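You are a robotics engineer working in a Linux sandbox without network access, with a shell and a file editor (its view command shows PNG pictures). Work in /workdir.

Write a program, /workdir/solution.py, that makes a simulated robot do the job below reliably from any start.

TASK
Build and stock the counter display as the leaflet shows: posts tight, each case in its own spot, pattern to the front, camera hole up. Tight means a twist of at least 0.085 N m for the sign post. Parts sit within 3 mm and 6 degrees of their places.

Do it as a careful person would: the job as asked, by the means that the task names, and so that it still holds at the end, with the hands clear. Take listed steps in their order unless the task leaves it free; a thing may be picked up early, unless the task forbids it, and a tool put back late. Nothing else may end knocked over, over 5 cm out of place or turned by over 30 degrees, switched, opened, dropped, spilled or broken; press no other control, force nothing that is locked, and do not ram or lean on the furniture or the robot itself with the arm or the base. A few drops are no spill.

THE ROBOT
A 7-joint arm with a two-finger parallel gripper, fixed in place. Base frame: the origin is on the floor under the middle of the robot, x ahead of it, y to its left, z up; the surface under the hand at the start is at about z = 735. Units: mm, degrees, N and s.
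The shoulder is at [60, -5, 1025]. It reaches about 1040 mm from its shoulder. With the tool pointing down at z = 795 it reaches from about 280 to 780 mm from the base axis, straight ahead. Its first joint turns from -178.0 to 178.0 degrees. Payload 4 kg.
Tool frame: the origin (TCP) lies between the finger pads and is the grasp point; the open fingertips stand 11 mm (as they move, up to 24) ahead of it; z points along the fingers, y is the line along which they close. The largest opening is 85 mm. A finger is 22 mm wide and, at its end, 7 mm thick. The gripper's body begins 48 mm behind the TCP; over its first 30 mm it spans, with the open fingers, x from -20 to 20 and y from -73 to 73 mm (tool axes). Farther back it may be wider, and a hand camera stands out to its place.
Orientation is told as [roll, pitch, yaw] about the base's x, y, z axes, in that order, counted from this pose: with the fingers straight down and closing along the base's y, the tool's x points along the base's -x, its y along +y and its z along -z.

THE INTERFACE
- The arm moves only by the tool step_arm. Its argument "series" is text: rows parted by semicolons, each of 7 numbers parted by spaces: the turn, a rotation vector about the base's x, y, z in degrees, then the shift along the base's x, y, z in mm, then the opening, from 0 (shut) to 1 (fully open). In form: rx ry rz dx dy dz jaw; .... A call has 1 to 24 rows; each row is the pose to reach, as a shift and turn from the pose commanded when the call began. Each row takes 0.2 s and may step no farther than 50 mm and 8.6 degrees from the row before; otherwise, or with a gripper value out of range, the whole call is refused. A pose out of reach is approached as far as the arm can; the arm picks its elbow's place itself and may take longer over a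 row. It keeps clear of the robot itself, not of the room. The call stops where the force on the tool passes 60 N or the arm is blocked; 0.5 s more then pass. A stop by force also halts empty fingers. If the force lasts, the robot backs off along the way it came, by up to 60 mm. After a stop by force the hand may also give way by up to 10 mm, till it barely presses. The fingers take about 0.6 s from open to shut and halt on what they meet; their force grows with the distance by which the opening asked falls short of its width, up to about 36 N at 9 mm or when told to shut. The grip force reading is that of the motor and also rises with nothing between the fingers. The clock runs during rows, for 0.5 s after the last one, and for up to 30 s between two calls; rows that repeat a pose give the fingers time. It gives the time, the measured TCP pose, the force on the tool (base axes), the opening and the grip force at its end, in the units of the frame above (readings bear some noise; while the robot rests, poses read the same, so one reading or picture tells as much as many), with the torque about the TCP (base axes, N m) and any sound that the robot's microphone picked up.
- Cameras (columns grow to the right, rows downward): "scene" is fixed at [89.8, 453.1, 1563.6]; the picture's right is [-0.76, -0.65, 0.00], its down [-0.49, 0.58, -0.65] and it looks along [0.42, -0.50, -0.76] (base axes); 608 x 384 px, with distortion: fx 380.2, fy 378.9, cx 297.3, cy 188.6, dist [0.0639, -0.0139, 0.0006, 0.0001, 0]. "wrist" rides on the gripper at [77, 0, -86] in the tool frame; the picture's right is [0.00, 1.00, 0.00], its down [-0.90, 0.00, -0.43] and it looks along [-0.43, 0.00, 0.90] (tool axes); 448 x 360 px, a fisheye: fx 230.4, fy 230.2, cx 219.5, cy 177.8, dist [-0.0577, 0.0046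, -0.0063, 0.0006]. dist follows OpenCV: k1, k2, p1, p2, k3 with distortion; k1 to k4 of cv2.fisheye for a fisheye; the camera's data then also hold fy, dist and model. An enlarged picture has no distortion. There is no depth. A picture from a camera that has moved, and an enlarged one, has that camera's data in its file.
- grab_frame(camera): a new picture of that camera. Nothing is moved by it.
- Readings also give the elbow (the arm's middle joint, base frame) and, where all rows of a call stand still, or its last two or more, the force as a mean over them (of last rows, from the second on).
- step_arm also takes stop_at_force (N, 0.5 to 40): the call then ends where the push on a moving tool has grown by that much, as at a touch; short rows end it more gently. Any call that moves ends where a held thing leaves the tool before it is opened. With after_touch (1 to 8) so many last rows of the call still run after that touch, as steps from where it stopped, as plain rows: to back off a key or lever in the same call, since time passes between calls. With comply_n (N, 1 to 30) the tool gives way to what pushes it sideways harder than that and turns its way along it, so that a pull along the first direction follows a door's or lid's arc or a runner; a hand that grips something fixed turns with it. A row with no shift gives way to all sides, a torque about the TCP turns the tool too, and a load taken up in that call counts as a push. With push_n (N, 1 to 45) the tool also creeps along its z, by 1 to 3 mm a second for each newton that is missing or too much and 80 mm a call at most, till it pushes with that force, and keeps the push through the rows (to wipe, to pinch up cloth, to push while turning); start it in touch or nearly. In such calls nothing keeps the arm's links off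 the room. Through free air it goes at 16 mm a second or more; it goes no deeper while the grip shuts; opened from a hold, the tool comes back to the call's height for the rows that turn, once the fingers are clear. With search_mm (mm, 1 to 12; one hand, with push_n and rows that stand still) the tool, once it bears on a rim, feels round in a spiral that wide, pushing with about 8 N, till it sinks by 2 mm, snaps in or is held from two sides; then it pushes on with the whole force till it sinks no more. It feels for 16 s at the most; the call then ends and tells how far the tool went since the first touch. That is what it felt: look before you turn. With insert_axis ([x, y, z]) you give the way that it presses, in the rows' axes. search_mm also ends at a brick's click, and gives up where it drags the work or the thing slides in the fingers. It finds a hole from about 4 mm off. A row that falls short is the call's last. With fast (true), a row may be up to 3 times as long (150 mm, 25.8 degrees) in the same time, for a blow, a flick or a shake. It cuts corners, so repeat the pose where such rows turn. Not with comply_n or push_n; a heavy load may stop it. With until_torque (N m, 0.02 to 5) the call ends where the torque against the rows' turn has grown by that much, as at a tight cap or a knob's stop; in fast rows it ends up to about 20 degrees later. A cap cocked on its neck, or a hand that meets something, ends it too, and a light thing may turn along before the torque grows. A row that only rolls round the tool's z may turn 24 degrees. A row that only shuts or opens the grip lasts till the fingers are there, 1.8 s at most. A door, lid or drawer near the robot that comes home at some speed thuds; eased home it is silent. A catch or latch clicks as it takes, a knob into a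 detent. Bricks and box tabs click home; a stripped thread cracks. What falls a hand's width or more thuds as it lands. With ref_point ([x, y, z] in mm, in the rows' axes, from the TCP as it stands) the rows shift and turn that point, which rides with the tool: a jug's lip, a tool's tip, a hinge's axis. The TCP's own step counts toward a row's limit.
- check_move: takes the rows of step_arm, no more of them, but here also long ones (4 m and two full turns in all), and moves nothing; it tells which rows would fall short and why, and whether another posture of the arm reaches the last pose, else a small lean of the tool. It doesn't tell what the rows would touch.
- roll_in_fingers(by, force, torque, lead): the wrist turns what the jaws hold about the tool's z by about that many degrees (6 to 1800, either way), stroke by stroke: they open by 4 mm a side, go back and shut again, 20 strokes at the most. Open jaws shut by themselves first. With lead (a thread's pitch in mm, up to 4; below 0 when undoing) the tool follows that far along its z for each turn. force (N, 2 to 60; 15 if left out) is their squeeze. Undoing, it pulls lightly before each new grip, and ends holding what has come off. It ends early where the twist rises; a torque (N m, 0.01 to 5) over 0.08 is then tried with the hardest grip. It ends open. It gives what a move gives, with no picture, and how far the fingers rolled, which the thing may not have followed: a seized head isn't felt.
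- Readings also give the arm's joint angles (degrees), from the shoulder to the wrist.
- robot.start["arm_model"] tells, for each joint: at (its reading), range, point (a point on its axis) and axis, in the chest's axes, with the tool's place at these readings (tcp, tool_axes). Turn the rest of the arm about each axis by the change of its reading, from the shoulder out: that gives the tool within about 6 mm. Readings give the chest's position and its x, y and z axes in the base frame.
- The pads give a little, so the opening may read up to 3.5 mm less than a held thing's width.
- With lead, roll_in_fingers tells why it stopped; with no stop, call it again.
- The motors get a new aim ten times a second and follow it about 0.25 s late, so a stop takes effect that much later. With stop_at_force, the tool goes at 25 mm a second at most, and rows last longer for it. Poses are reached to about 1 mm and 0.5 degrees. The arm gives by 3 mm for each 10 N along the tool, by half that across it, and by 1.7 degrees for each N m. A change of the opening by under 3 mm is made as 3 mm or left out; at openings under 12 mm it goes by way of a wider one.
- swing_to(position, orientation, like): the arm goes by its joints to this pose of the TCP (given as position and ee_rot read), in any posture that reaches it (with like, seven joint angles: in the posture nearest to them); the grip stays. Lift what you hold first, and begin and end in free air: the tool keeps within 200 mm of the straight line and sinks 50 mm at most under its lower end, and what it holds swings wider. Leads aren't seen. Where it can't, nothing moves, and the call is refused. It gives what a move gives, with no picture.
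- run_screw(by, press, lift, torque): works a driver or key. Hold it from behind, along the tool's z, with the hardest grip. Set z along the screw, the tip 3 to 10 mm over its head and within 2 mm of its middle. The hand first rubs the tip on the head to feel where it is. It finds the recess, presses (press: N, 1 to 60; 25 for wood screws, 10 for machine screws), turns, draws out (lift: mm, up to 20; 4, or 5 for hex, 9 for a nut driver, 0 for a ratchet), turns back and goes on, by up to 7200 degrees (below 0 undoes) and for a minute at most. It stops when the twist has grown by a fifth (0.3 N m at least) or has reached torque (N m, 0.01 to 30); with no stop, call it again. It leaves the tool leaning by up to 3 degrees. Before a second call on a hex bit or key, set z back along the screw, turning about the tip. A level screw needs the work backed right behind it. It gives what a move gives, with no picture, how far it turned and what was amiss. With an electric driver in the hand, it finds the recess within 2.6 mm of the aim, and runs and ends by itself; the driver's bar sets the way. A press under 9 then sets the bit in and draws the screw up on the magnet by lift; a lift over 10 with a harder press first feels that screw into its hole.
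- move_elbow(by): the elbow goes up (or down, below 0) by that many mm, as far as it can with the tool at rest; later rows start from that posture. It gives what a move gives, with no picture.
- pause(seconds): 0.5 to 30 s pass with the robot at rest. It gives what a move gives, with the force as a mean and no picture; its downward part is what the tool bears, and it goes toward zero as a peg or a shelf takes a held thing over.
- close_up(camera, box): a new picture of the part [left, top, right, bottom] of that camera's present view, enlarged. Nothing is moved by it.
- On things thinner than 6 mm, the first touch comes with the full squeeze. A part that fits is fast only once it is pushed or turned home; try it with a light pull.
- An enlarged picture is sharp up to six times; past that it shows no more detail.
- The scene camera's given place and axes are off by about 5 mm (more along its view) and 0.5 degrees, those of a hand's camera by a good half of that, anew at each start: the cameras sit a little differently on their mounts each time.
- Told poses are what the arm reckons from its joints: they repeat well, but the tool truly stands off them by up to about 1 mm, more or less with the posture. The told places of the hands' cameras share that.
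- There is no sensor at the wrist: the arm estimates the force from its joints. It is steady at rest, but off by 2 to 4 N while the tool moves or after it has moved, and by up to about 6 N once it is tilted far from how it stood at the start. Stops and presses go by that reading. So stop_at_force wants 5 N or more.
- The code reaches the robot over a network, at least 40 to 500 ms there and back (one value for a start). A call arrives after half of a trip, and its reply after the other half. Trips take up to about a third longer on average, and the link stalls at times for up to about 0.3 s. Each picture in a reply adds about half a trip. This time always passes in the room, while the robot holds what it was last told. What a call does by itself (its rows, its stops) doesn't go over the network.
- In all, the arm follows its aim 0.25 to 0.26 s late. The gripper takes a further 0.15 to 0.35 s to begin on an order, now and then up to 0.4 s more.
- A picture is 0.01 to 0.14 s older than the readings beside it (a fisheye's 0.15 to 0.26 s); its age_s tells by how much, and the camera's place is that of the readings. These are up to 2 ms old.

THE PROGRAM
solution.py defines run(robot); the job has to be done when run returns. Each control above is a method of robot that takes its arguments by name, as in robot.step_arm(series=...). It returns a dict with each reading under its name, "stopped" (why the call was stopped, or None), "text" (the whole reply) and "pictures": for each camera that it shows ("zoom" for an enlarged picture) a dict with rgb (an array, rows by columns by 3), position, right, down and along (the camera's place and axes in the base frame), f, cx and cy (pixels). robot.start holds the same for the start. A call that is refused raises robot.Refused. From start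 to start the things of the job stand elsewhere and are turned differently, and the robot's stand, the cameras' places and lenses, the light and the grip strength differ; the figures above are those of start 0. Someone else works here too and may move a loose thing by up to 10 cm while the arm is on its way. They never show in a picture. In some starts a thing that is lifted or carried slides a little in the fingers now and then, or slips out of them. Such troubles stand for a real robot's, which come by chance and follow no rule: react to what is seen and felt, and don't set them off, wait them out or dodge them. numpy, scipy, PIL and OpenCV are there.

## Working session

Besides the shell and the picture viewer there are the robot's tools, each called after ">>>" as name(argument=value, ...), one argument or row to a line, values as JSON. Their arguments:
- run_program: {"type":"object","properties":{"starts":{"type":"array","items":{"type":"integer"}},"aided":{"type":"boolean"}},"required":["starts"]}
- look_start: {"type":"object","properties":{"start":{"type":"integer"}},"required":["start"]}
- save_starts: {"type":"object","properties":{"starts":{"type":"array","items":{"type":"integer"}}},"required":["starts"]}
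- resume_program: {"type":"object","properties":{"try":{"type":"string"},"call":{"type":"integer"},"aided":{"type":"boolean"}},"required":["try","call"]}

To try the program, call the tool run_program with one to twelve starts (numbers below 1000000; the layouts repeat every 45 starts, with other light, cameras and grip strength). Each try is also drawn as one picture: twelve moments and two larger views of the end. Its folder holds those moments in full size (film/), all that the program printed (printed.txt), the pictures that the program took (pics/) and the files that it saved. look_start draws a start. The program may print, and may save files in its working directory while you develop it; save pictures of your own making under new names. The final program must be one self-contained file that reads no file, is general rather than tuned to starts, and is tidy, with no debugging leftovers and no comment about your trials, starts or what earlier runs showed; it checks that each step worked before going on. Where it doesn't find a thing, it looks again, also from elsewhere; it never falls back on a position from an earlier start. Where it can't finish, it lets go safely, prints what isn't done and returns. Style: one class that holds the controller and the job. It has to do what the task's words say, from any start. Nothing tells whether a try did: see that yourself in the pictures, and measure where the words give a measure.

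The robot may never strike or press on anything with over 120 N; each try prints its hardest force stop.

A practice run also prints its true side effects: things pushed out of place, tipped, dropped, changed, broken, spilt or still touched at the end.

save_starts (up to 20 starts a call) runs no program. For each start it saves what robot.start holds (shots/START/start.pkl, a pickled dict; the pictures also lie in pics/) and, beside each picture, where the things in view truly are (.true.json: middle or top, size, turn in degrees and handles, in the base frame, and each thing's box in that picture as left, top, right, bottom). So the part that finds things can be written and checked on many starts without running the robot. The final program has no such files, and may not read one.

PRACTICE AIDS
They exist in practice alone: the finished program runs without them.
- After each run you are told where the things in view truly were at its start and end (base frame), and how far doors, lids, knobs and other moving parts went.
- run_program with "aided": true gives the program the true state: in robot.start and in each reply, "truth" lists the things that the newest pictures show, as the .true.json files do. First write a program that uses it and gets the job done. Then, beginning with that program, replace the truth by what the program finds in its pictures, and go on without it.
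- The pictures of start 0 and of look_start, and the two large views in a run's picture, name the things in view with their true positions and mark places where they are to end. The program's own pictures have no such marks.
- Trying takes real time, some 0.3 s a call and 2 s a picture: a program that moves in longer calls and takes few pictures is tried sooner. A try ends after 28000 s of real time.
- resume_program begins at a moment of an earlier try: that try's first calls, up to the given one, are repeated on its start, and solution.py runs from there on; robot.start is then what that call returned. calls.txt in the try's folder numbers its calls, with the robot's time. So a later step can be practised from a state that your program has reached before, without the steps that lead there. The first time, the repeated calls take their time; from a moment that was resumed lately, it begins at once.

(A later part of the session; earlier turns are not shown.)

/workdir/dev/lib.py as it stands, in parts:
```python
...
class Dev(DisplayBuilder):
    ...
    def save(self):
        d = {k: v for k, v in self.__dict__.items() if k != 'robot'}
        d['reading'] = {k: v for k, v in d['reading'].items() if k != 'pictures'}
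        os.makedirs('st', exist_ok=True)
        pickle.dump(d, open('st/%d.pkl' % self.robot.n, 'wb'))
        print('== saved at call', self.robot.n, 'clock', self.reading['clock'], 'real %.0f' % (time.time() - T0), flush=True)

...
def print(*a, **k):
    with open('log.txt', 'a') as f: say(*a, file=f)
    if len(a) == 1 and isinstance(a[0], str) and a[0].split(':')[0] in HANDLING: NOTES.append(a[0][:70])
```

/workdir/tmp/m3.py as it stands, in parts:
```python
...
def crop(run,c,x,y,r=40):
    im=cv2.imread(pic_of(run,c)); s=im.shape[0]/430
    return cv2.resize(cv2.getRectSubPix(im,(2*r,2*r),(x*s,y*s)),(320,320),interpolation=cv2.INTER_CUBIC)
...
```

>>> run_program(
  starts=[30,31,32,33,34,35,36,37,38,39],
  aided=false,
)

```text
start 30: the program ran to its end; ended at 1807 s after 818 calls; force stops 0; side effects: none; picture: runs/055_start30/film.png
truly, at the start (base frame, mm): display plinth middle [475.0, -145.0, 756.0], turned -90.0 degrees; white riser middle [333.0, -470.0, 774.0], turned -156.0 degrees; white riser middle [272.0, -304.0, 774.0], turned -6.0 degrees; display shelf middle [320.0, -145.0, 749.0], turned -90.0 degrees; header sign middle [485.0, -500.0, 782.0], turned 0.0 degrees; yellow price card middle [410.0, -385.0, 770.0], turned -90.0 degrees; red offer card middle [460.0, -385.0, 770.0], turned -90.0 degrees; purple case holder middle [292.0, 81.0, 754.0], turned -33.0 degrees; teal wave phone case middle [453.0, 230.0, 822.0], turned -90.0 degrees; purple case holder middle [270.0, -60.0, 754.0], turned -93.0 degrees; orange dotted phone case middle [303.0, 230.0, 822.0], turned -90.0 degrees; purple case holder middle [405.0, 95.0, 754.0], turned -90.0 degrees; yellow star phone case middle [503.0, 230.0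, 822.0], turned -90.0 degrees; purple case holder middle [494.0, 114.0, 754.0], turned 136.0 degrees; white heart phone case middle [353.0, 230.0, 822.0], turned -90.0 degrees; purple case holder middle [599.0, -107.0, 754.0], turned 89.0 degrees
truly, at the end (base frame, mm): display plinth middle [476.0, -145.0, 756.0], turned -90.0 degrees; white riser middle [505.0, -295.0, 792.0], turned 90.0 degrees; white riser middle [504.0, 5.0, 792.0], turned 90.0 degrees; display shelf middle [505.0, -144.0, 827.0], turned 90.0 degrees; header sign middle [548.0, -145.0, 1019.0], turned 90.0 degrees; yellow price card middle [408.0, -71.0, 772.0], turned -90.0 degrees; red offer card middle [408.0, -221.0, 772.0], turned -90.0 degrees; purple case holder middle [446.0, -145.0, 772.0], turned -90.0 degrees; teal wave phone case middle [505.0, -44.0, 912.0], turned -90.0 degrees; purple case holder middle [506.0, -244.0, 842.0], turned -90.0 degrees; orange dotted phone case middle [505.0, -143.0, 912.0], turned -89.0 degrees; purple case holder middle [446.0, -46.0, 772.0], turned 90.0 degrees; yellow star phone case middle [506.0, -245.0, 912.0], turned -90.0 degrees; purple case holder middle [505.0, -44.0, 842.0], turned -90.0 degrees; white heart phone case middle [447.0, -46.0, 842.0], turned -90.0 degrees; purple case holder middle [447.0, -245.0, 772.0], turned -90.0 degrees
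The display is built and stocked.

start 31: the program ran to its end; ended at 1809 s after 810 calls; force stops 0; side effects: none; picture: runs/055_start31/film.png
truly, at the start (base frame, mm): display plinth middle [368.0, 375.0, 756.0], turned -45.0 degrees; white riser middle [445.0, 30.0, 774.0], turned -144.0 degrees; white riser middle [400.0, 115.0, 774.0], turned 154.0 degrees; display shelf middle [258.0, 265.0, 749.0], turned -45.0 degrees; header sign middle [626.0, 131.0, 782.0], turned 45.0 degrees; yellow price card middle [491.0, 159.0, 770.0], turned -45.0 degrees; red offer card middle [527.0, 194.0, 770.0], turned -45.0 degrees; purple case holder middle [78.0, 424.0, 754.0], turned -45.0 degrees; teal wave phone case middle [87.0, 624.0, 822.0], turned -45.0 degrees; purple case holder middle [113.0, 460.0, 754.0], turned -45.0 degrees; orange dotted phone case middle [-19.0, 518.0, 822.0], turned -45.0 degrees; purple case holder middle [148.0, 495.0, 754.0], turned -45.0 degrees; yellow star phone case middle [122.0, 660.0, 822.0], turned -45.0 degrees; purple case holder middle [184.0, 530.0, 754.0], turned -45.0 degrees; white heart phone case middle [16.0, 553.0, 822.0], turned -45.0 degrees; purple case holder middle [333.0, 672.0, 748.0], turned 177.0 degrees
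truly, at the end (base frame, mm): display plinth middle [369.0, 378.0, 756.0], turned -44.0 degrees; white riser middle [497.0, 294.0, 792.0], turned 136.0 degrees; white riser middle [280.0, 502.0, 792.0], turned -44.0 degrees; display shelf middle [388.0, 398.0, 827.0], turned 136.0 degrees; header sign middle [419.0, 430.0, 1019.0], turned 136.0 degrees; yellow price card middle [268.0, 380.0, 772.0], turned -44.0 degrees; red offer card middle [376.0, 276.0, 772.0], turned -44.0 degrees; purple case holder middle [276.0, 425.0, 772.0], turned -44.0 degrees; teal wave phone case middle [315.0, 467.0, 912.0], turned -43.0 degrees; purple case holder middle [460.0, 328.0, 842.0], turned -44.0 degrees; orange dotted phone case middle [388.0, 397.0, 912.0], turned -44.0 degrees; purple case holder middle [420.0, 287.0, 772.0], turned 136.0 degrees; yellow star phone case middle [460.0, 329.0, 912.0], turned -44.0 degrees; purple case holder middle [349.0, 356.0, 772.0], turned -44.0 degrees; white heart phone case middle [277.0, 425.0, 842.0], turned -43.0 degrees; purple case holder middle [388.0, 398.0, 842.0], turned -44.0 degrees
The display is built and stocked.

start 32: the program ran to its end; ended at 1758 s after 784 calls; force stops 0; side effects: none; picture: runs/055_start32/film.png
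truly, at the start (base frame, mm): display plinth middle [360.0, 393.0, 756.0], turned -46.0 degrees; white riser middle [486.0, 43.0, 774.0], turned -86.0 degrees; white riser middle [392.0, 157.0, 774.0], turned 108.0 degrees; display shelf middle [250.0, 285.0, 749.0], turned -46.0 degrees; header sign middle [616.0, 147.0, 782.0], turned 44.0 degrees; yellow price card middle [482.0, 177.0, 770.0], turned -46.0 degrees; red offer card middle [518.0, 212.0, 770.0], turned -46.0 degrees; purple case holder middle [71.0, 445.0, 754.0], turned -46.0 degrees; teal wave phone case middle [82.0, 645.0, 822.0], turned -46.0 degrees; purple case holder middle [106.0, 480.0, 754.0], turned -46.0 degrees; orange dotted phone case middle [-25.0, 540.0, 822.0], turned -46.0 degrees; purple case holder middle [142.0, 515.0, 754.0], turned -46.0 degrees; yellow star phone case middle [117.0, 680.0, 822.0], turned -46.0 degrees; purple case holder middle [178.0, 550.0, 754.0], turned -46.0 degrees; white heart phone case middle [10.0, 575.0, 822.0], turned -46.0 degrees; purple case holder middle [417.0, 546.0, 752.0], turned -122.0 degrees
truly, at the end (base frame, mm): display plinth middle [361.0, 395.0, 756.0], turned -45.0 degrees; white riser middle [275.0, 521.0, 792.0], turned -45.0 degrees; display shelf middle [380.0, 414.0, 827.0], turned 134.0 degrees; header sign middle [412.0, 445.0, 1019.0], turned 135.0 degrees; yellow price card middle [260.0, 400.0, 772.0], turned -45.0 degrees; red offer card middle [364.0, 293.0, 772.0], turned -45.0 degrees; purple case holder middle [409.0, 302.0, 772.0], turned 135.0 degrees; teal wave phone case middle [310.0, 486.0, 912.0], turned -45.0 degrees; purple case holder middle [339.0, 373.0, 772.0], turned 134.0 degrees; orange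 dotted phone case middle [380.0, 414.0, 912.0], turned -46.0 degrees; purple case holder middle [269.0, 445.0, 772.0], turned -45.0 degrees; yellow star phone case middle [450.0, 342.0, 912.0], turned -46.0 degrees; purple case holder middle [450.0, 342.0, 842.0], turned -46.0 degrees; white heart phone case middle [268.0, 445.0, 842.0], turned -45.0 degrees; purple case holder middle [380.0, 414.0, 842.0], turned 134.0 degrees; blue flower phone case middle [339.0, 373.0, 842.0], turned -46.0 degrees
holder: the plinth was not seen
The display is built and stocked.

start 33: the program ran to its end; ended at 1883 s after 890 calls; force stops 0; side effects: none; picture: runs/055_start33/film.png
truly, at the start (base frame, mm): display plinth middle [475.0, -145.0, 756.0], turned -90.0 degrees; white riser middle [304.0, -377.0, 774.0], turned -51.0 degrees; white riser middle [270.0, -117.0, 774.0], turned -175.0 degrees; display shelf middle [320.0, -145.0, 749.0], turned -90.0 degrees; header sign middle [485.0, -500.0, 782.0], turned 0.0 degrees; yellow price card middle [410.0, -385.0, 770.0], turned -90.0 degrees; red offer card middle [460.0, -385.0, 770.0], turned -90.0 degrees; purple case holder middle [305.0, 95.0, 754.0], turned -90.0 degrees; teal wave phone case middle [453.0, 230.0, 822.0], turned -90.0 degrees; purple case holder middle [355.0, 95.0, 754.0], turned -90.0 degrees; orange dotted phone case middle [303.0, 230.0, 822.0], turned -90.0 degrees; purple case holder middle [405.0, 95.0, 754.0], turned -90.0 degrees; yellow star phone case middle [503.0, 230.0, 822.0], turned -90.0 degrees; purple case holder middle [455.0, 95.0, 754.0], turned -90.0 degrees; white heart phone case middle [353.0, 230.0, 822.0], turned -90.0 degrees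; purple case holder middle [663.0, 14.0, 748.0], turned -123.0 degrees
truly, at the end (base frame, mm): display plinth middle [476.0, -145.0, 756.0], turned -90.0 degrees; white riser middle [504.0, 5.0, 792.0], turned 90.0 degrees; display shelf middle [505.0, -145.0, 827.0], turned 90.0 degrees; header sign middle [548.0, -144.0, 1019.0], turned 90.0 degrees; yellow price card middle [408.0, -71.0, 772.0], turned -90.0 degrees; red offer card middle [408.0, -220.0, 772.0], turned -90.0 degrees; purple case holder middle [446.0, -45.0, 772.0], turned 90.0 degrees; teal wave phone case middle [504.0, -45.0, 912.0], turned -90.0 degrees; purple case holder middle [506.0, -245.0, 842.0], turned -90.0 degrees; orange dotted phone case middle [505.0, -145.0, 912.0], turned -89.0 degrees; purple case holder middle [447.0, -245.0, 772.0], turned -90.0 degrees; yellow star phone case middle [505.0, -245.0, 912.0], turned -90.0 degrees; purple case holder middle [446.0, -145.0, 772.0], turned -90.0 degrees; white heart phone case middle [446.0, -45.0, 842.0], turned -90.0 degrees; purple case holder middle [505.0, -45.0, 842.0], turned 90.0 degrees; blue flower phone case middle [446.0, -144.0, 842.0], turned -90.0 degrees
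holder: the part slipped out
The display is built and stocked.

start 34: the program ran to its end; ended at 1905 s after 847 calls; force stops 0; side effects: none; picture: runs/055_start34/film.png
truly, at the start (base frame, mm): display plinth middle [332.0, 410.0, 756.0], turned -45.0 degrees; white riser middle [343.0, 129.0, 774.0], turned 162.0 degrees; white riser middle [390.0, 95.0, 774.0], turned -75.0 degrees; display shelf middle [223.0, 301.0, 749.0], turned -45.0 degrees; header sign middle [590.0, 166.0, 782.0], turned 45.0 degrees; yellow price card middle [456.0, 194.0, 770.0], turned -45.0 degrees; red offer card middle [491.0, 230.0, 770.0], turned -45.0 degrees; purple case holder middle [42.0, 460.0, 754.0], turned -45.0 degrees; teal wave phone case middle [51.0, 660.0, 822.0], turned -45.0 degrees; purple case holder middle [73.0, 510.0, 754.0], turned 140.0 degrees; orange dotted phone case middle [-55.0, 553.0, 822.0], turned -45.0 degrees; purple case holder middle [113.0, 530.0, 754.0], turned -45.0 degrees; yellow star phone case middle [87.0, 695.0, 822.0], turned -45.0 degrees; purple case holder middle [148.0, 566.0, 754.0], turned -45.0 degrees; white heart phone case middle [-19.0, 589.0, 822.0], turned -45.0 degrees; purple case holder middle [416.0, 522.0, 751.0], turned -46.0 degrees
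truly, at the end (base frame, mm): display plinth middle [333.0, 411.0, 756.0], turned -45.0 degrees; white riser middle [246.0, 537.0, 792.0], turned -45.0 degrees; display shelf middle [353.0, 431.0, 827.0], turned 135.0 degrees; header sign middle [384.0, 462.0, 1019.0], turned 135.0 degrees; yellow price card middle [232.0, 415.0, 772.0], turned -45.0 degrees; red offer card middle [338.0, 310.0, 772.0], turned -45.0 degrees; purple case holder middle [424.0, 360.0, 842.0], turned -45.0 degrees; teal wave phone case middle [282.0, 502.0, 912.0], turned -45.0 degrees; purple case holder middle [312.0, 390.0, 772.0], turned 135.0 degrees; orange dotted phone case middle [352.0, 431.0, 912.0], turned -46.0 degrees; purple case holder middle [382.0, 319.0, 772.0], turned 135.0 degrees; yellow star phone case middle [423.0, 360.0, 912.0], turned -45.0 degrees; purple case holder middle [241.0, 460.0, 772.0], turned 135.0 degrees; white heart phone case middle [241.0, 459.0, 842.0], turned -45.0 degrees; purple case holder middle [282.0, 502.0, 842.0], turned 135.0 degrees; blue flower phone case middle [311.0, 390.0, 842.0], turned -45.0 degrees
The display is built and stocked.

start 35: the program ran to its end; ended at 1919 s after 798 calls; force stops 0; side effects: none; picture: runs/055_start35/film.png
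truly, at the start (base frame, mm): display plinth middle [435.0, -116.0, 756.0], turned -90.0 degrees; white riser middle [236.0, -352.0, 774.0], turned 157.0 degrees; white riser middle [243.0, -453.0, 774.0], turned 56.0 degrees; display shelf middle [246.0, -141.0, 749.0], turned 93.0 degrees; header sign middle [444.0, -471.0, 782.0], turned 0.0 degrees; yellow price card middle [369.0, -356.0, 770.0], turned -90.0 degrees; red offer card middle [419.0, -356.0, 770.0], turned -90.0 degrees; purple case holder middle [265.0, 124.0, 754.0], turned -90.0 degrees; teal wave phone case middle [413.0, 259.0, 822.0], turned -90.0 degrees; purple case holder middle [313.0, 108.0, 754.0], turned -96.0 degrees; orange dotted phone case middle [263.0, 259.0, 822.0], turned -90.0 degrees; purple case holder middle [365.0, 124.0, 754.0], turned -90.0 degrees; yellow star phone case middle [463.0, 259.0, 822.0], turned -90.0 degrees; purple case holder middle [415.0, 124.0, 754.0], turned -90.0 degrees; white heart phone case middle [313.0, 259.0, 822.0], turned -90.0 degrees; purple case holder middle [499.0, 110.0, 754.0], turned 110.0 degrees
truly, at the end (base frame, mm): display plinth middle [437.0, -116.0, 756.0], turned -90.0 degrees; white riser middle [464.0, 35.0, 792.0], turned -90.0 degrees; white riser middle [466.0, -265.0, 792.0], turned 90.0 degrees; display shelf middle [465.0, -115.0, 827.0], turned -90.0 degrees; header sign middle [508.0, -116.0, 1019.0], turned 90.0 degrees; yellow price card middle [367.0, -42.0, 772.0], turned -90.0 degrees; red offer card middle [369.0, -192.0, 772.0], turned -90.0 degrees; purple case holder middle [407.0, -116.0, 772.0], turned 90.0 degrees; teal wave phone case middle [464.0, -15.0, 912.0], turned -89.0 degrees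; purple case holder middle [408.0, -216.0, 772.0], turned 90.0 degrees; orange dotted phone case middle [465.0, -116.0, 912.0], turned -89.0 degrees; purple case holder middle [406.0, -17.0, 772.0], turned -89.0 degrees; yellow star phone case middle [467.0, -215.0, 912.0], turned -90.0 degrees; purple case holder middle [466.0, -215.0, 842.0], turned -90.0 degrees; white heart phone case middle [406.0, -16.0, 842.0], turned -89.0 degrees; purple case holder middle [465.0, -115.0, 842.0], turned 91.0 degrees
The display is built and stocked.

start 36: the program ran to its end; ended at 1959 s after 862 calls; force stops 0; side effects: none; picture: runs/055_start36/film.png
truly, at the start (base frame, mm): display plinth middle [395.0, 358.0, 756.0], turned -45.0 degrees; white riser middle [449.0, 5.0, 774.0], turned 53.0 degrees; white riser middle [520.0, 46.0, 774.0], turned -169.0 degrees; display shelf middle [286.0, 249.0, 749.0], turned -45.0 degrees; header sign middle [654.0, 114.0, 782.0], turned 45.0 degrees; yellow price card middle [519.0, 143.0, 770.0], turned -45.0 degrees; red offer card middle [555.0, 178.0, 770.0], turned -45.0 degrees; purple case holder middle [105.0, 408.0, 754.0], turned -45.0 degrees; teal wave phone case middle [114.0, 607.0, 822.0], turned -45.0 degrees; purple case holder middle [141.0, 443.0, 754.0], turned -45.0 degrees; orange dotted phone case middle [8.0, 501.0, 822.0], turned -45.0 degrees; purple case holder middle [176.0, 478.0, 754.0], turned -45.0 degrees; yellow star phone case middle [150.0, 643.0, 822.0], turned -45.0 degrees; purple case holder middle [226.0, 581.0, 754.0], turned -136.0 degrees; white heart phone case middle [44.0, 537.0, 822.0], turned -45.0 degrees; purple case holder middle [453.0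, 507.0, 751.0], turned 154.0 degrees
truly, at the end (base frame, mm): display plinth middle [396.0, 360.0, 756.0], turned -45.0 degrees; white riser middle [523.0, 275.0, 792.0], turned -45.0 degrees; display shelf middle [416.0, 380.0, 827.0], turned 136.0 degrees; header sign middle [446.0, 412.0, 1019.0], turned 136.0 degrees; yellow price card middle [295.0, 363.0, 772.0], turned -45.0 degrees; red offer card middle [402.0, 258.0, 772.0], turned -45.0 degrees; purple case holder middle [304.0, 409.0, 772.0], turned 136.0 degrees; teal wave phone case middle [344.0, 450.0, 912.0], turned -44.0 degrees; purple case holder middle [487.0, 310.0, 842.0], turned -45.0 degrees; orange dotted phone case middle [415.0, 379.0, 912.0], turned -45.0 degrees; purple case holder middle [415.0, 379.0, 842.0], turned 135.0 degrees; yellow star phone case middle [487.0, 310.0, 912.0], turned -45.0 degrees; purple case holder middle [447.0, 268.0, 772.0], turned 135.0 degrees; white heart phone case middle [304.0, 408.0, 842.0], turned -44.0 degrees; purple case holder middle [344.0, 450.0, 842.0], turned -44.0 degrees; blue flower phone case middle [375.0, 339.0, 842.0], turned -45.0 degrees
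holder: the fingers did not close on the part
The display is built and stocked.

start 37: the program ran to its end; ended at 1987 s after 890 calls; force stops 0; side effects: none; picture: runs/055_start37/film.png
truly, at the start (base frame, mm): display plinth middle [475.0, -45.0, 756.0], turned -90.0 degrees; white riser middle [333.0, -347.0, 774.0], turned -178.0 degrees; white riser middle [346.0, -425.0, 774.0], turned 171.0 degrees; display shelf middle [320.0, -45.0, 749.0], turned -90.0 degrees; header sign middle [485.0, -400.0, 782.0], turned 0.0 degrees; yellow price card middle [410.0, -285.0, 770.0], turned -90.0 degrees; red offer card middle [460.0, -285.0, 770.0], turned -90.0 degrees; purple case holder middle [305.0, 195.0, 754.0], turned -90.0 degrees; teal wave phone case middle [453.0, 330.0, 822.0], turned -90.0 degrees; purple case holder middle [355.0, 195.0, 754.0], turned -90.0 degrees; orange dotted phone case middle [303.0, 330.0, 822.0], turned -90.0 degrees; purple case holder middle [405.0, 195.0, 754.0], turned -90.0 degrees; yellow star phone case middle [503.0, 330.0, 822.0], turned -90.0 degrees; purple case holder middle [490.0, 236.0, 754.0], turned 175.0 degrees; white heart phone case middle [353.0, 330.0, 822.0], turned -90.0 degrees; purple case holder middle [671.0, 134.0, 748.0], turned 112.0 degrees
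truly, at the end (base frame, mm): display plinth middle [479.0, -44.0, 756.0], turned -89.0 degrees; white riser middle [503.0, 106.0, 792.0], turned -89.0 degrees; white riser middle [510.0, -194.0, 792.0], turned 91.0 degrees; display shelf middle [507.0, -44.0, 827.0], turned 91.0 degrees; header sign middle [550.0, -43.0, 1019.0], turned 91.0 degrees; yellow price card middle [408.0, 30.0, 772.0], turned -89.0 degrees; red offer card middle [412.0, -121.0, 772.0], turned -89.0 degrees; purple case holder middle [449.0, -45.0, 772.0], turned 91.0 degrees; teal wave phone case middle [505.0, 56.0, 912.0], turned -88.0 degrees; purple case holder middle [446.0, 55.0, 772.0], turned 91.0 degrees; orange dotted phone case middle [507.0, -44.0, 912.0], turned -88.0 degrees; purple case holder middle [510.0, -144.0, 842.0], turned -89.0 degrees; yellow star phone case middle [510.0, -144.0, 912.0], turned -89.0 degrees; purple case holder middle [450.0, -145.0, 772.0], turned 91.0 degrees; white heart phone case middle [446.0, 55.0, 842.0], turned -89.0 degrees; purple case holder middle [505.0, 56.0, 842.0], turned -88.0 degrees
riser: the part slipped out
case: the plinth was not seen
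The display is built and stocked.

start 38: the program ran to its end; ended at 2055 s after 851 calls; force stops 0; side effects: none; picture: runs/055_start38/film.png
truly, at the start (base frame, mm): display plinth middle [403.0, 339.0, 756.0], turned -45.0 degrees; white riser middle [476.0, 73.0, 774.0], turned 44.0 degrees; white riser middle [532.0, 30.0, 774.0], turned -131.0 degrees; display shelf middle [293.0, 230.0, 749.0], turned -45.0 degrees; header sign middle [661.0, 95.0, 782.0], turned 45.0 degrees; yellow price card middle [527.0, 124.0, 770.0], turned -45.0 degrees; red offer card middle [562.0, 159.0, 770.0], turned -45.0 degrees; purple case holder middle [113.0, 389.0, 754.0], turned -45.0 degrees; teal wave phone case middle [122.0, 589.0, 822.0], turned -45.0 degrees; purple case holder middle [148.0, 424.0, 754.0], turned -45.0 degrees; orange dotted phone case middle [16.0, 483.0, 822.0], turned -45.0 degrees; purple case holder middle [184.0, 460.0, 754.0], turned -45.0 degrees; yellow star phone case middle [158.0, 624.0, 822.0], turned -45.0 degrees; purple case holder middle [219.0, 495.0, 754.0], turned -45.0 degrees; white heart phone case middle [51.0, 518.0, 822.0], turned -45.0 degrees; purple case holder middle [470.0, 591.0, 748.0], turned -78.0 degrees
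truly, at the end (base frame, mm): display plinth middle [403.0, 340.0, 756.0], turned -45.0 degrees; white riser middle [316.0, 466.0, 792.0], turned 135.0 degrees; display shelf middle [423.0, 361.0, 827.0], turned 135.0 degrees; header sign middle [453.0, 391.0, 1019.0], turned 135.0 degrees; yellow price card middle [301.0, 345.0, 772.0], turned -45.0 degrees; red offer card middle [409.0, 239.0, 772.0], turned -45.0 degrees; purple case holder middle [382.0, 319.0, 772.0], turned 135.0 degrees; teal wave phone case middle [352.0, 431.0, 912.0], turned -45.0 degrees; purple case holder middle [311.0, 389.0, 772.0], turned -45.0 degrees; orange dotted phone case middle [422.0, 361.0, 912.0], turned -44.0 degrees; purple case holder middle [494.0, 290.0, 842.0], turned -45.0 degrees; yellow star phone case middle [494.0, 290.0, 912.0], turned -45.0 degrees; purple case holder middle [423.0, 361.0, 842.0], turned 136.0 degrees; white heart phone case middle [311.0, 389.0, 842.0], turned -45.0 degrees; purple case holder middle [352.0, 431.0, 842.0], turned 135.0 degrees; blue flower phone case middle [382.0, 319.0, 842.0], turned -45.0 degrees
The display is built and stocked.

start 39: the program ran to its end; ended at 1900 s after 842 calls; force stops 0; side effects: none; picture: runs/055_start39/film.png
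truly, at the start (base frame, mm): display plinth middle [475.0, -95.0, 756.0], turned -90.0 degrees; white riser middle [355.0, -294.0, 774.0], turned -18.0 degrees; white riser middle [272.0, -295.0, 774.0], turned 97.0 degrees; display shelf middle [320.0, -95.0, 749.0], turned -90.0 degrees; header sign middle [485.0, -450.0, 782.0], turned 0.0 degrees; yellow price card middle [410.0, -335.0, 770.0], turned -90.0 degrees; red offer card middle [460.0, -335.0, 770.0], turned -90.0 degrees; purple case holder middle [299.0, 156.0, 754.0], turned 66.0 degrees; teal wave phone case middle [453.0, 280.0, 822.0], turned -90.0 degrees; purple case holder middle [355.0, 145.0, 754.0], turned -90.0 degrees; orange dotted phone case middle [303.0, 280.0, 822.0], turned -90.0 degrees; purple case holder middle [405.0, 145.0, 754.0], turned -90.0 degrees; yellow star phone case middle [503.0, 280.0, 822.0], turned -90.0 degrees; purple case holder middle [455.0, 145.0, 754.0], turned -90.0 degrees; white heart phone case middle [353.0, 280.0, 822.0], turned -90.0 degrees; purple case holder middle [630.0, 118.0, 752.0], turned 4.0 degrees
truly, at the end (base frame, mm): display plinth middle [477.0, -95.0, 756.0], turned -89.0 degrees; white riser middle [503.0, 56.0, 792.0], turned 91.0 degrees; display shelf middle [505.0, -94.0, 827.0], turned 91.0 degrees; header sign middle [549.0, -94.0, 1019.0], turned 91.0 degrees; yellow price card middle [410.0, -21.0, 772.0], turned -89.0 degrees; red offer card middle [409.0, -171.0, 772.0], turned -90.0 degrees; purple case holder middle [504.0, 6.0, 842.0], turned -89.0 degrees; teal wave phone case middle [504.0, 6.0, 912.0], turned -89.0 degrees; purple case holder middle [446.0, 5.0, 772.0], turned -89.0 degrees; orange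 dotted phone case middle [504.0, -95.0, 912.0], turned -90.0 degrees; purple case holder middle [506.0, -194.0, 842.0], turned -89.0 degrees; yellow star phone case middle [506.0, -194.0, 912.0], turned -89.0 degrees; purple case holder middle [504.0, -94.0, 842.0], turned -90.0 degrees; white heart phone case middle [446.0, 4.0, 842.0], turned -89.0 degrees; purple case holder middle [447.0, -96.0, 772.0], turned 90.0 degrees; blue flower phone case middle [446.0, -96.0, 842.0], turned -90.0 degrees
The display is built and stocked.
```

```bash
cd /workdir; ls runs/055_start30 runs/055_start30/film | head -40; python - <<'E'
from PIL import Image
im=Image.open('runs/055_start30/film.png'); print(im.size)
E
```

```text
runs/055_start30:
calls.txt
film
film.png
pics
printed.txt
solution.py

runs/055_start30/film:
00_0s.png
01_44s.png
02_86s.png
03_109s.png
04_264s.png
05_453s.png
06_623s.png
07_857s.png
08_1179s.png
09_1379s.png
10_1610s.png
11_1807s.png
(1280, 1000)
```

View /workdir/runs/055_start37/film.png

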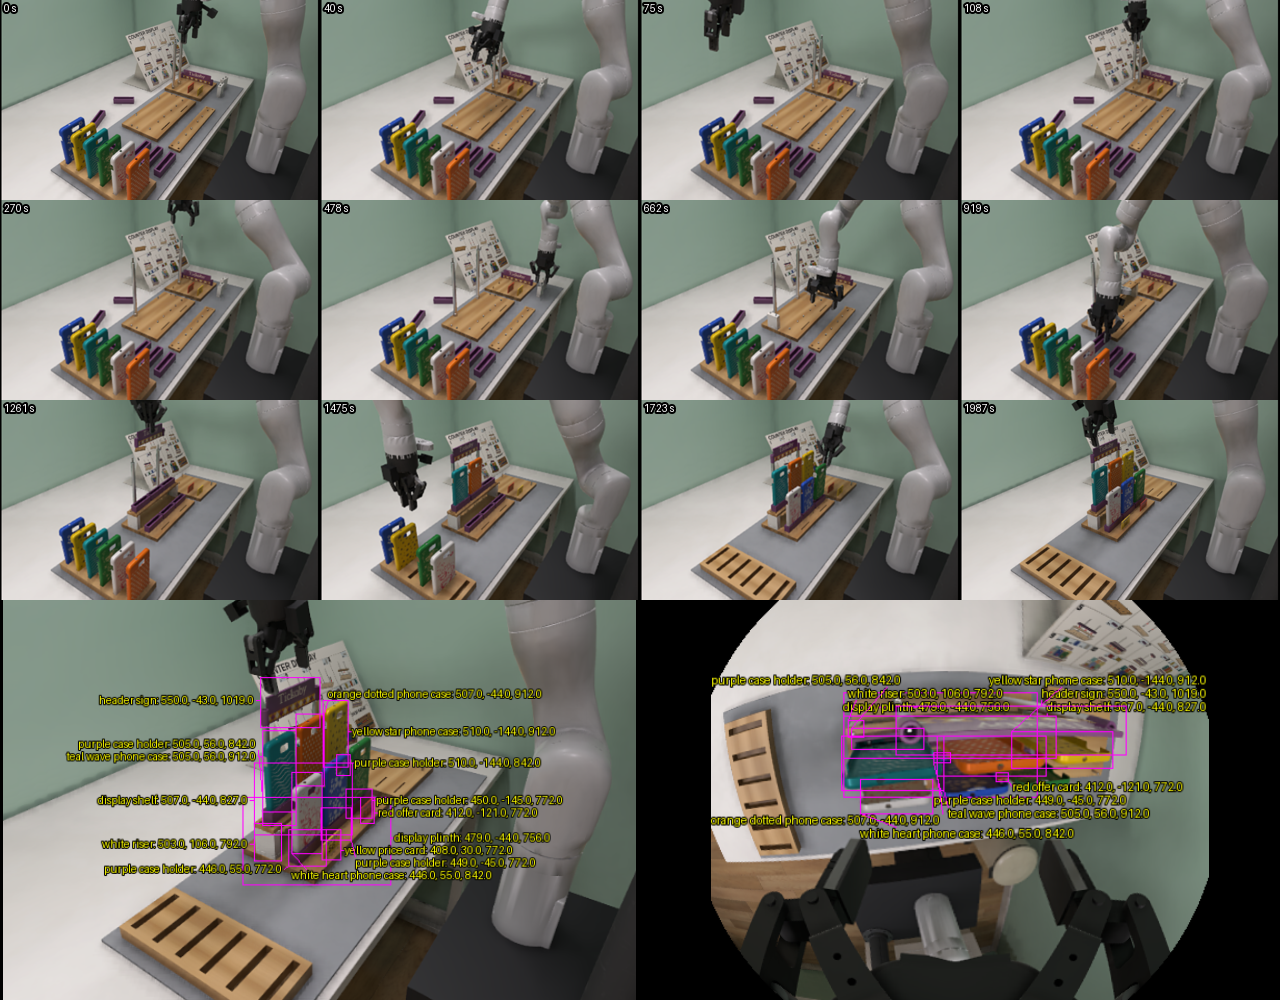

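```bash
cd /workdir; python - <<'E'
from PIL import Image, ImageDraw
import glob
ims=[]
for s in range(30,40):
    f=sorted(glob.glob(f'runs/055_start{s}/film/11_*.png'))[0]
    im=Image.open(f).convert('RGB'); print(s, im.size)
    ims.append((s,im))
W,H=ims[0][1].size
cw,ch=int(W*0.5),int(H*0.8)
out=Image.new('RGB',(5*380,2*460))
for i,(s,im) in enumerate(ims):
    c=im.crop((int(W*0.22),int(H*0.02),int(W*0.72),int(H*0.98))).resize((380,460),Image.LANCZOS)
    ImageDraw.Draw(c).text((4,4),str(s),fill=(255,0,0))
    out.paste(c,((i%5)*380,(i//5)*460))
out.save('tmp/ends55.png')
E
```

```text
30 (640, 400)
31 (640, 400)
32 (640, 400)
33 (640, 400)
34 (640, 400)
35 (640, 400)
36 (640, 400)
37 (640, 400)
38 (640, 400)
39 (640, 400)
```

View /workdir/tmp/ends55.png

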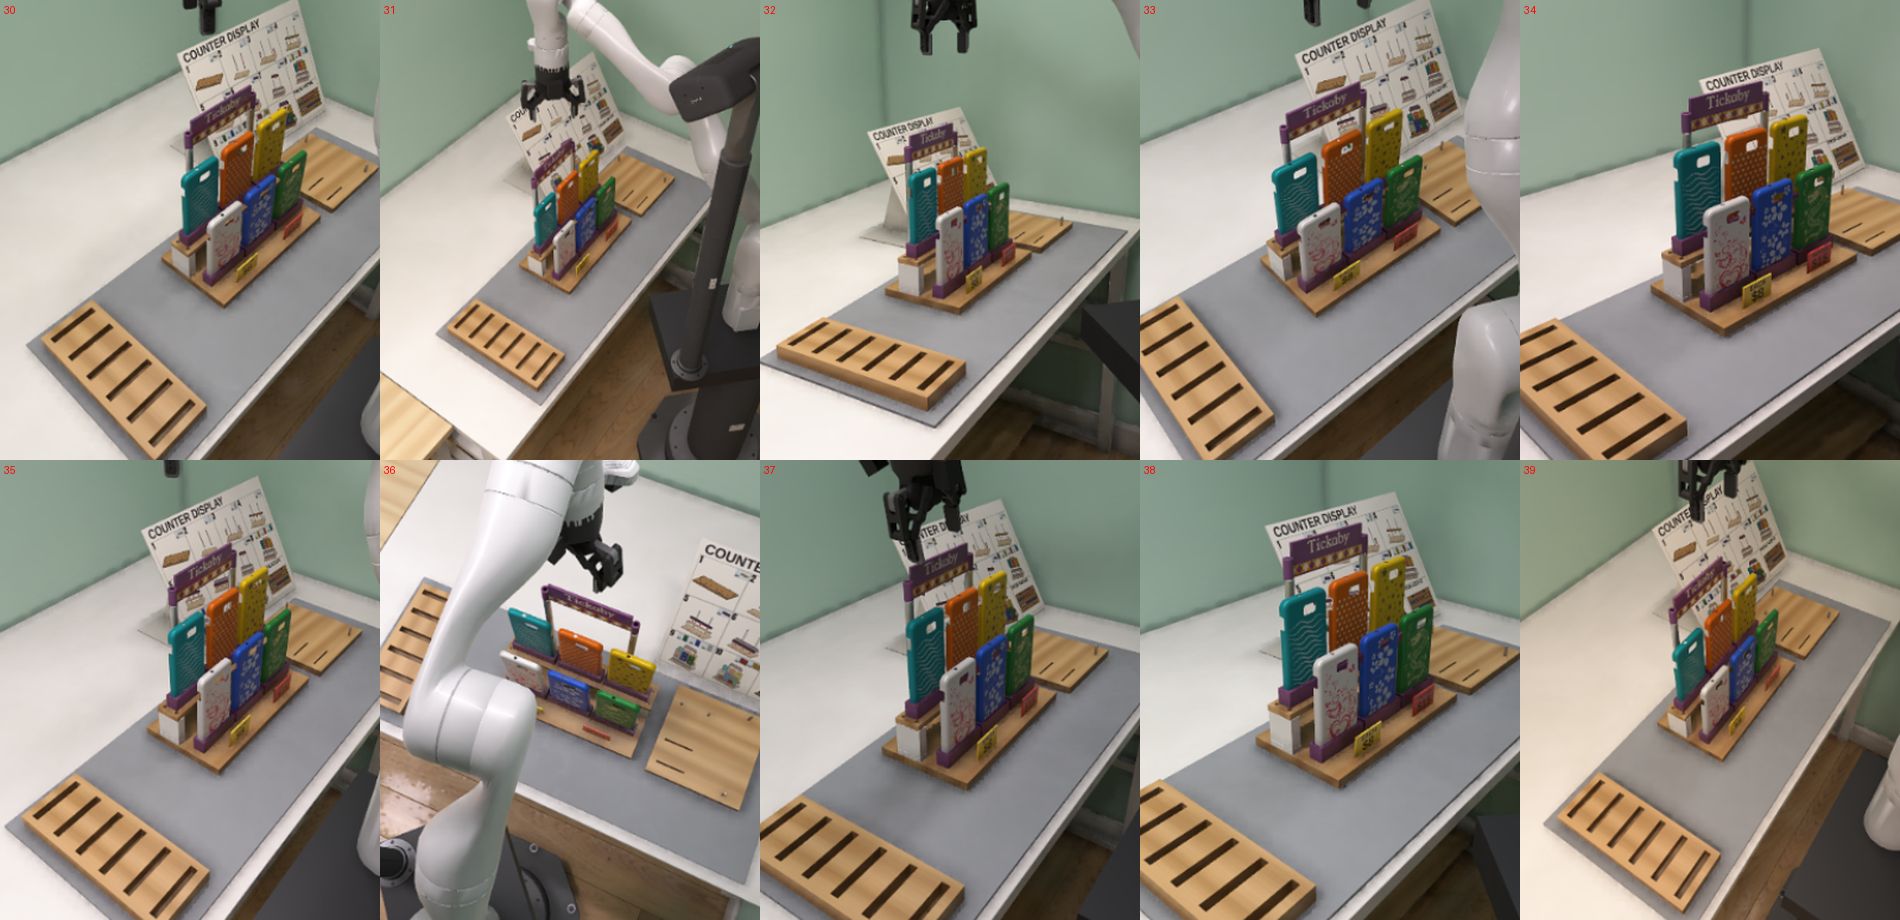

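```bash
cd /workdir; grep -n -i "roll_in" runs/055_start30/calls.txt | cut -c1-330 | head; echo; grep -n "torque" solution.py | head -30; grep -n "def " solution.py | wc -l
```

```text
60:60 192.9 s roll_in_fingers
61:61 263.8 s roll_in_fingers
95:95 381.7 s roll_in_fingers
96:96 453.1 s roll_in_fingers

1723:            stop = self.command('roll_in_fingers', by=720, force=60, torque=TIGHT, lead=PITCH)
1725:            if stop and 'torque asked' not in stop:
161
```

```bash
cd /workdir; sed -n 1,60p solution.py
```

```text
"""Builds and stocks the counter display in the order of its leaflet.

The wrist camera is calibrated on the plinth. Every part is found by its colour and outline and is
measured by laying a model of its edges on close-ups: before it is taken, in the hand just above
its seat, and after it is let go. Grips and routes are chosen against a box model of the bench.
Lengths are in mm and angles in degrees. A part's x runs along its length, its y to its back.
"""
from contextlib import suppress
from functools import partial
from itertools import product
from types import SimpleNamespace

import cv2
import numpy as np
from numpy.linalg import inv, norm
from scipy.optimize import least_squares, linear_sum_assignment
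from scipy.sparse.csgraph import dijkstra
from scipy.spatial import ConvexHull
from scipy.spatial.transform import Rotation

DOWN = np.diag([-1.0, 1.0, -1.0, 1.0])
UP = np.array([0.0, 0.0, 1.0])
AXES = np.vstack([np.eye(3), -np.eye(3)])
UPPER_ARM, FOREARM, WRIST = 420.8, 314.3, 309.4
FULL_OPENING, WIDEST = 85.0, 70.0
BENCH, MAT = 735.0, 741.0
BEVEL, GRAZE = 0.2, 0.07


# ---------------------------------------------------------------- poses and boxes

def pose(shift=(0, 0, 0), turn=(0, 0, 0)):
    """The 4 x 4 pose (or a stack of them) of a shift and a rotation vector."""
    shift, turn = np.broadcast_arrays(np.array(shift, float), np.array(turn, float))
    out = np.tile(np.eye(4), shift.shape[:-1] + (1, 1))
    out[..., :3, :3] = Rotation.from_rotvec(np.radians(turn)).as_matrix()
    out[..., :3, 3] = shift
    return out


def turn_of(frame):
    return Rotation.from_matrix(frame[..., :3, :3]).as_rotvec(degrees=True)


def raised(frame, by):
    return pose((0, 0, by)) @ frame


def levelled(frame, height, top=0.0):
    """The pose stood upright at a height, under the point that lies so far up its z."""
    return pose((*apply(frame, top * UP)[:2], height), np.degrees(np.arctan2(frame[1, 0], frame[0, 0])) * UP)


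def apply(frame, points):
    return np.asarray(points, float) @ frame[:3, :3].T + frame[:3, 3]


def unit(vectors):
    return vectors / (norm(vectors, axis=-1, keepdims=True) + 1e-12)
```

```bash
cd /workdir; sed -n 1660,1898p solution.py; grep -n "^TIGHT\|TIGHT" solution.py
```

```text
    def line_up(self, step):
        """Brings the held part to a little above its seat and measures it. Gives the placing and the close-ups."""
        rule, views = HANDLING[step.kind], []
        for _ in range(4):
            cost, placing = self.best_placing(step, self.held, inv(self.grip), self.width)
            if cost > 3 * HARD:
                self.parking = True
                raise RuntimeError('the part cannot be fitted as it is held')
            waiting = pose((0, -rule.aside, 12 + rule.sag)) @ placing.enter
            self.travel(self.seat(step) @ waiting @ inv(self.grip))
            views = self.look_at_hand(step)
            if self.astray(self.seat(step) @ waiting) < 7:
                if step.kind == 'sign':
                    self.look_at_posts([on.part for on in step.on])
                return placing, views
        raise RuntimeError('the part would not line up')

    def insert(self, goal, depth):
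        """Lowers the held part so deep into its seat, and tells if it went in. A case that jams is eased round."""
        left, play = self.sink(goal, 1.2, 6), min(0.6 * depth, HANDLING[self.held.kind].play)
        if self.held.kind == 'case' and play <= left < depth - 1:
            felt = self.send(np.zeros((2, 3)), np.zeros((2, 3)), push_n=6, search_mm=3, insert_axis=[0, 0, -1])
            left = (self.tool - goal)[2, 3] if not felt or 'sank' in felt else left
        return left < play and (self.held.kind != 'card' or self.holds_still())

    def holds_still(self):
        """Looks whether the held part sits in the fingers as it did, as a light grip gives way where it catches."""
        known = self.held.pose = self.tool @ self.grip
        self.find_grip([self.close_up_of(self.held)])
        return self.astray(known) < 4

    def set_down(self, step):
        """Lowers the held part into its seat, a little to one side or another if it catches, and lets go."""
        for nudge in NUDGES:
            placing, views = self.line_up(step)
            enter, end = pose((*nudge, 2.5)) @ placing.enter, pose((*nudge, 0)) @ placing.end
            self.move(raised(self.seat(step) @ enter @ inv(self.grip), 1.5))
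            self.look_at_hand(step, views)
            if self.astray(self.seat(step) @ enter) > 7:
                continue
            self.trim(self.seat(step) @ enter @ inv(self.grip))
            if self.insert(self.seat(step) @ end @ inv(self.grip), (placing.enter - placing.end)[2, 3]):
                break
            self.move(raised(self.seat(step) @ enter @ inv(self.grip), 2), 2.0)
        else:
            raise RuntimeError('the part did not go in')
        self.let_go()
        step.part.pose, step.part.lost, step.turned = self.seat(step), True, 0.0
        step.part.carrier = self.plinth
        if step.kind != 'post':
            self.withdraw()
            self.inspect(step)

    def screw(self, step):
        """Lines the hand up with a post that stands on its stud, and turns the post until it is tight."""
        step.part.lost = True
        middle = apply(step.part.pose, (SHOULDER - HANDLING['post'].depth + 4 + fingertip(14)) * UP)
        tool = tool_pose((*middle, 0, 0, self.here()[5]))
        if norm(self.tool[:3, 3] - middle) > 8:
            self.travel(raised(tool, 70))
            self.set_jaws(30)
        self.trim(tool)
        for _ in range(6):
            stop = self.command('roll_in_fingers', by=720, force=60, torque=TIGHT, lead=PITCH)
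            step.turned += abs(self.reading['fingers rolled'])
            if stop and 'torque asked' not in stop:
                break
            if stop and (step.turned > 1000 or abs(self.reading['fingers rolled']) < 15):
                self.opening = self.reading['grip_width']
                self.withdraw()
                return self.inspect(step)
        raise RuntimeError('the post did not get tight')

    def let_go(self):
        self.held.pose = self.tool @ self.grip
        self.held = None
        self.set_jaws(self.width + LET_GO)

    def withdraw(self):
        """Rises until the hand is free, and opens it wide."""
        self.move(raised(self.tool, 22), 3.0)
        self.move(self.clear_above(self.tool, 25))
        self.set_jaws(FULL_OPENING)

    def sits(self, step):
        """Whether the foot of a step's part is in its seat, whichever way round it fits."""
        part, seat = step.part, self.seat(step)
        feet = part.shape.corners[part.shape.corners[:, 2] < 1]
        for turn in HANDLING[step.kind].turns:
            turned = part.pose @ pose(turn=turn * UP)
            off = np.abs(apply(inv(seat) @ turned, feet) - feet)
            if off.max() < 7.0 and (off[:, 2].max() < 3.8 or step.kind == 'post'):
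                part.pose, part.carrier = turned if off.max() < 3.8 and step.kind != 'post' else seat, self.plinth
                return True
        return False

    def inspect(self, step):
        """Looks whether a step's part sits in its seat: from where the hand is, and if in doubt from other sides."""
        part, used, views = step.part, [], []
        tipping = SPREADS[part.kind][3] if part.kind in ('case', 'card') else 0.0
        spreads = np.add(SEATED, (0, 0, 0, tipping, 0, 0)), np.maximum(SPREADS[part.kind], (2, 2, 5, 0, 0, 0))
        least = SURE_FIT if part.kind == 'card' else GOOD_FIT
        part.lost = True
        self.look_at_stand(self.plinth, [self.wide_view()])
        for repeat in range(3):
            if repeat:
                part.pose = self.seat(step)
                self.travel(self.vantage(apply(part.pose, part.shape.face[2] * UP), 220, used, subject=part))
            used.append(self.tool)
            views = [self.close_up_of(part), *views[:1]]
            if self.measure(part, views, *spreads, least=least) and self.sits(step):
                part.lost = False
                return
        raise RuntimeError('the part does not sit right')

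    def straighten(self, step):
        """A case tips forward in its holder. Rocking it back sets its foot to the front wall, and it stays upright."""
        case, seat = step.part, self.seat(step)
        if apply(inv(self.plinth.pose @ step.seat) @ case.pose, case.shape.face[2] / 2 * UP)[1] > -2.2:
            return
        opening, height = 36.0, case.shape.face[2] - 10
        tools = np.array([[seat @ pose((0, face - 11, height + fingertip(opening)), yaw * UP) @ DOWN
                           for yaw in (90, 270)] for face in (-23, 8)])
        costs = sum(self.difficulty(pair, opening, case) for pair in tools)
        costs += 0.01 * np.abs(self.posture(tools[0])[0][:, 6] - self.reading['joint angles'][6])
        free, pushed = tools[:, costs.argmin()]
        self.set_jaws(opening)
        self.travel(raised(free, 25))
        self.trim(free)
        self.move(pushed, 2.5)
        self.move(free, 2.0)
        case.pose = seat @ pose((0, -0.8, 0), (1, 0, 0))
        self.withdraw()
        self.inspect(step)

    # ------------------------------------------------------------ the whole job

    def install(self, step):
        """Does one step of the leaflet, or what is left of it."""
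        if step.part is None or step.part.carrier is not self.plinth:
            if self.held is None:
                self.fetch(step)
            self.set_down(step)
        if step.kind == 'post':
            self.screw(step)
        if step.kind == 'case':
            self.straighten(step)
        step.done = True

    def recover(self, trouble):
        """Gets the hand free after something has gone wrong, and finds the stand that may have been moved."""
        if self.held is None:
            self.set_jaws(self.reading['grip_width'] + LET_GO)
            self.withdraw()
        else:
            self.move(raised(self.tool, 15), 3.0)
        self.raise_elbow(anyway='falls short' in trouble)
        for stand in (self.plinth, self.tray, self.rack):
            if stand is not None and (stand.kind in trouble or stand is self.plinth and 'tight' in trouble):
                self.find_again(stand)

    def attempt(self, step, action, stake=1):
        """Runs an action for a step, at the cost of some of the step's tries if it goes wrong."""
        try:
            action(step)
        except TROUBLES as trouble:
            print(f'{step.kind}: {trouble}')
            step.tries -= stake
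            with suppress(*TROUBLES):
                self.recover(str(trouble))

    def track_down(self, step):
        """Finds a step's lost part. If it is not in its seat, it may have upset others as it fell."""
        self.find_lost(step.part)
        if not self.sits(step):
            step.done, self.upset = False, True

    def check(self, step):
        top = apply(step.part.pose, step.part.shape.face[2] * UP)
        self.travel(self.vantage(top, 200, subject=step.part))
        self.inspect(step)
        if step.kind == 'case':
            self.straighten(step)

    def review(self):
        """Looks again at each part on the display, but for those that are vouched for by a part which they carry."""
        self.upset, self.reviewed = False, True
        for step in reversed(self.steps):
            if step.done and not any(on is step for other in self.steps if other.done for on in other.on):
                self.attempt(step, self.check)

    def put_back(self):
        """Lets go of a part that cannot be fitted, where it was taken from."""
        with suppress(RuntimeError):
            self.park()
        if self.held is not None:
            with suppress(RuntimeError):
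                self.sink(raised(self.tool, -400), 20.0, 6)
                self.let_go()
                self.withdraw()

    def work(self):
        """Does the steps in their order. Lost parts are tracked down first, and the display is reviewed last."""
        while True:
            open_steps = [step for step in self.steps if step.tries > 0]
            lost = [step for step in open_steps if step.part is not None and step.part.lost]
            ready = [step for step in open_steps
                     if not step.done and all(on.done and not on.part.lost for on in step.on)]
            if lost:
                self.attempt(lost[0], self.track_down, 3)
            elif self.held is not None and (self.parking or not ready or ready[0].part is not self.held):
                self.put_back()
                if self.held is not None:
                    return
            elif ready and not self.upset:
                self.attempt(ready[0], self.install)
                self.reviewed = False
            elif self.upset or not self.reviewed:
                self.review()
            else:
                return

    def build(self):
        """Does the whole job, takes the hand away and tells what is not done."""
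        try:
            self.start_up()
            self.survey(self.complete)
            self.work()
        except TROUBLES as trouble:
            print(trouble)
        with suppress(RuntimeError):
            self.withdraw()
        undone = [f'step {number} ({step.kind})' for number, step in enumerate(self.steps, 1)
                  if not step.done or step.part.lost]
        print('Not done: ' + ', '.join(undone) if undone else 'The display is built and stocked.')


def run(robot):
    DisplayBuilder(robot).build()
603:PITCH, TIGHT = 1.25, 0.125
1723:            stop = self.command('roll_in_fingers', by=720, force=60, torque=TIGHT, lead=PITCH)
```

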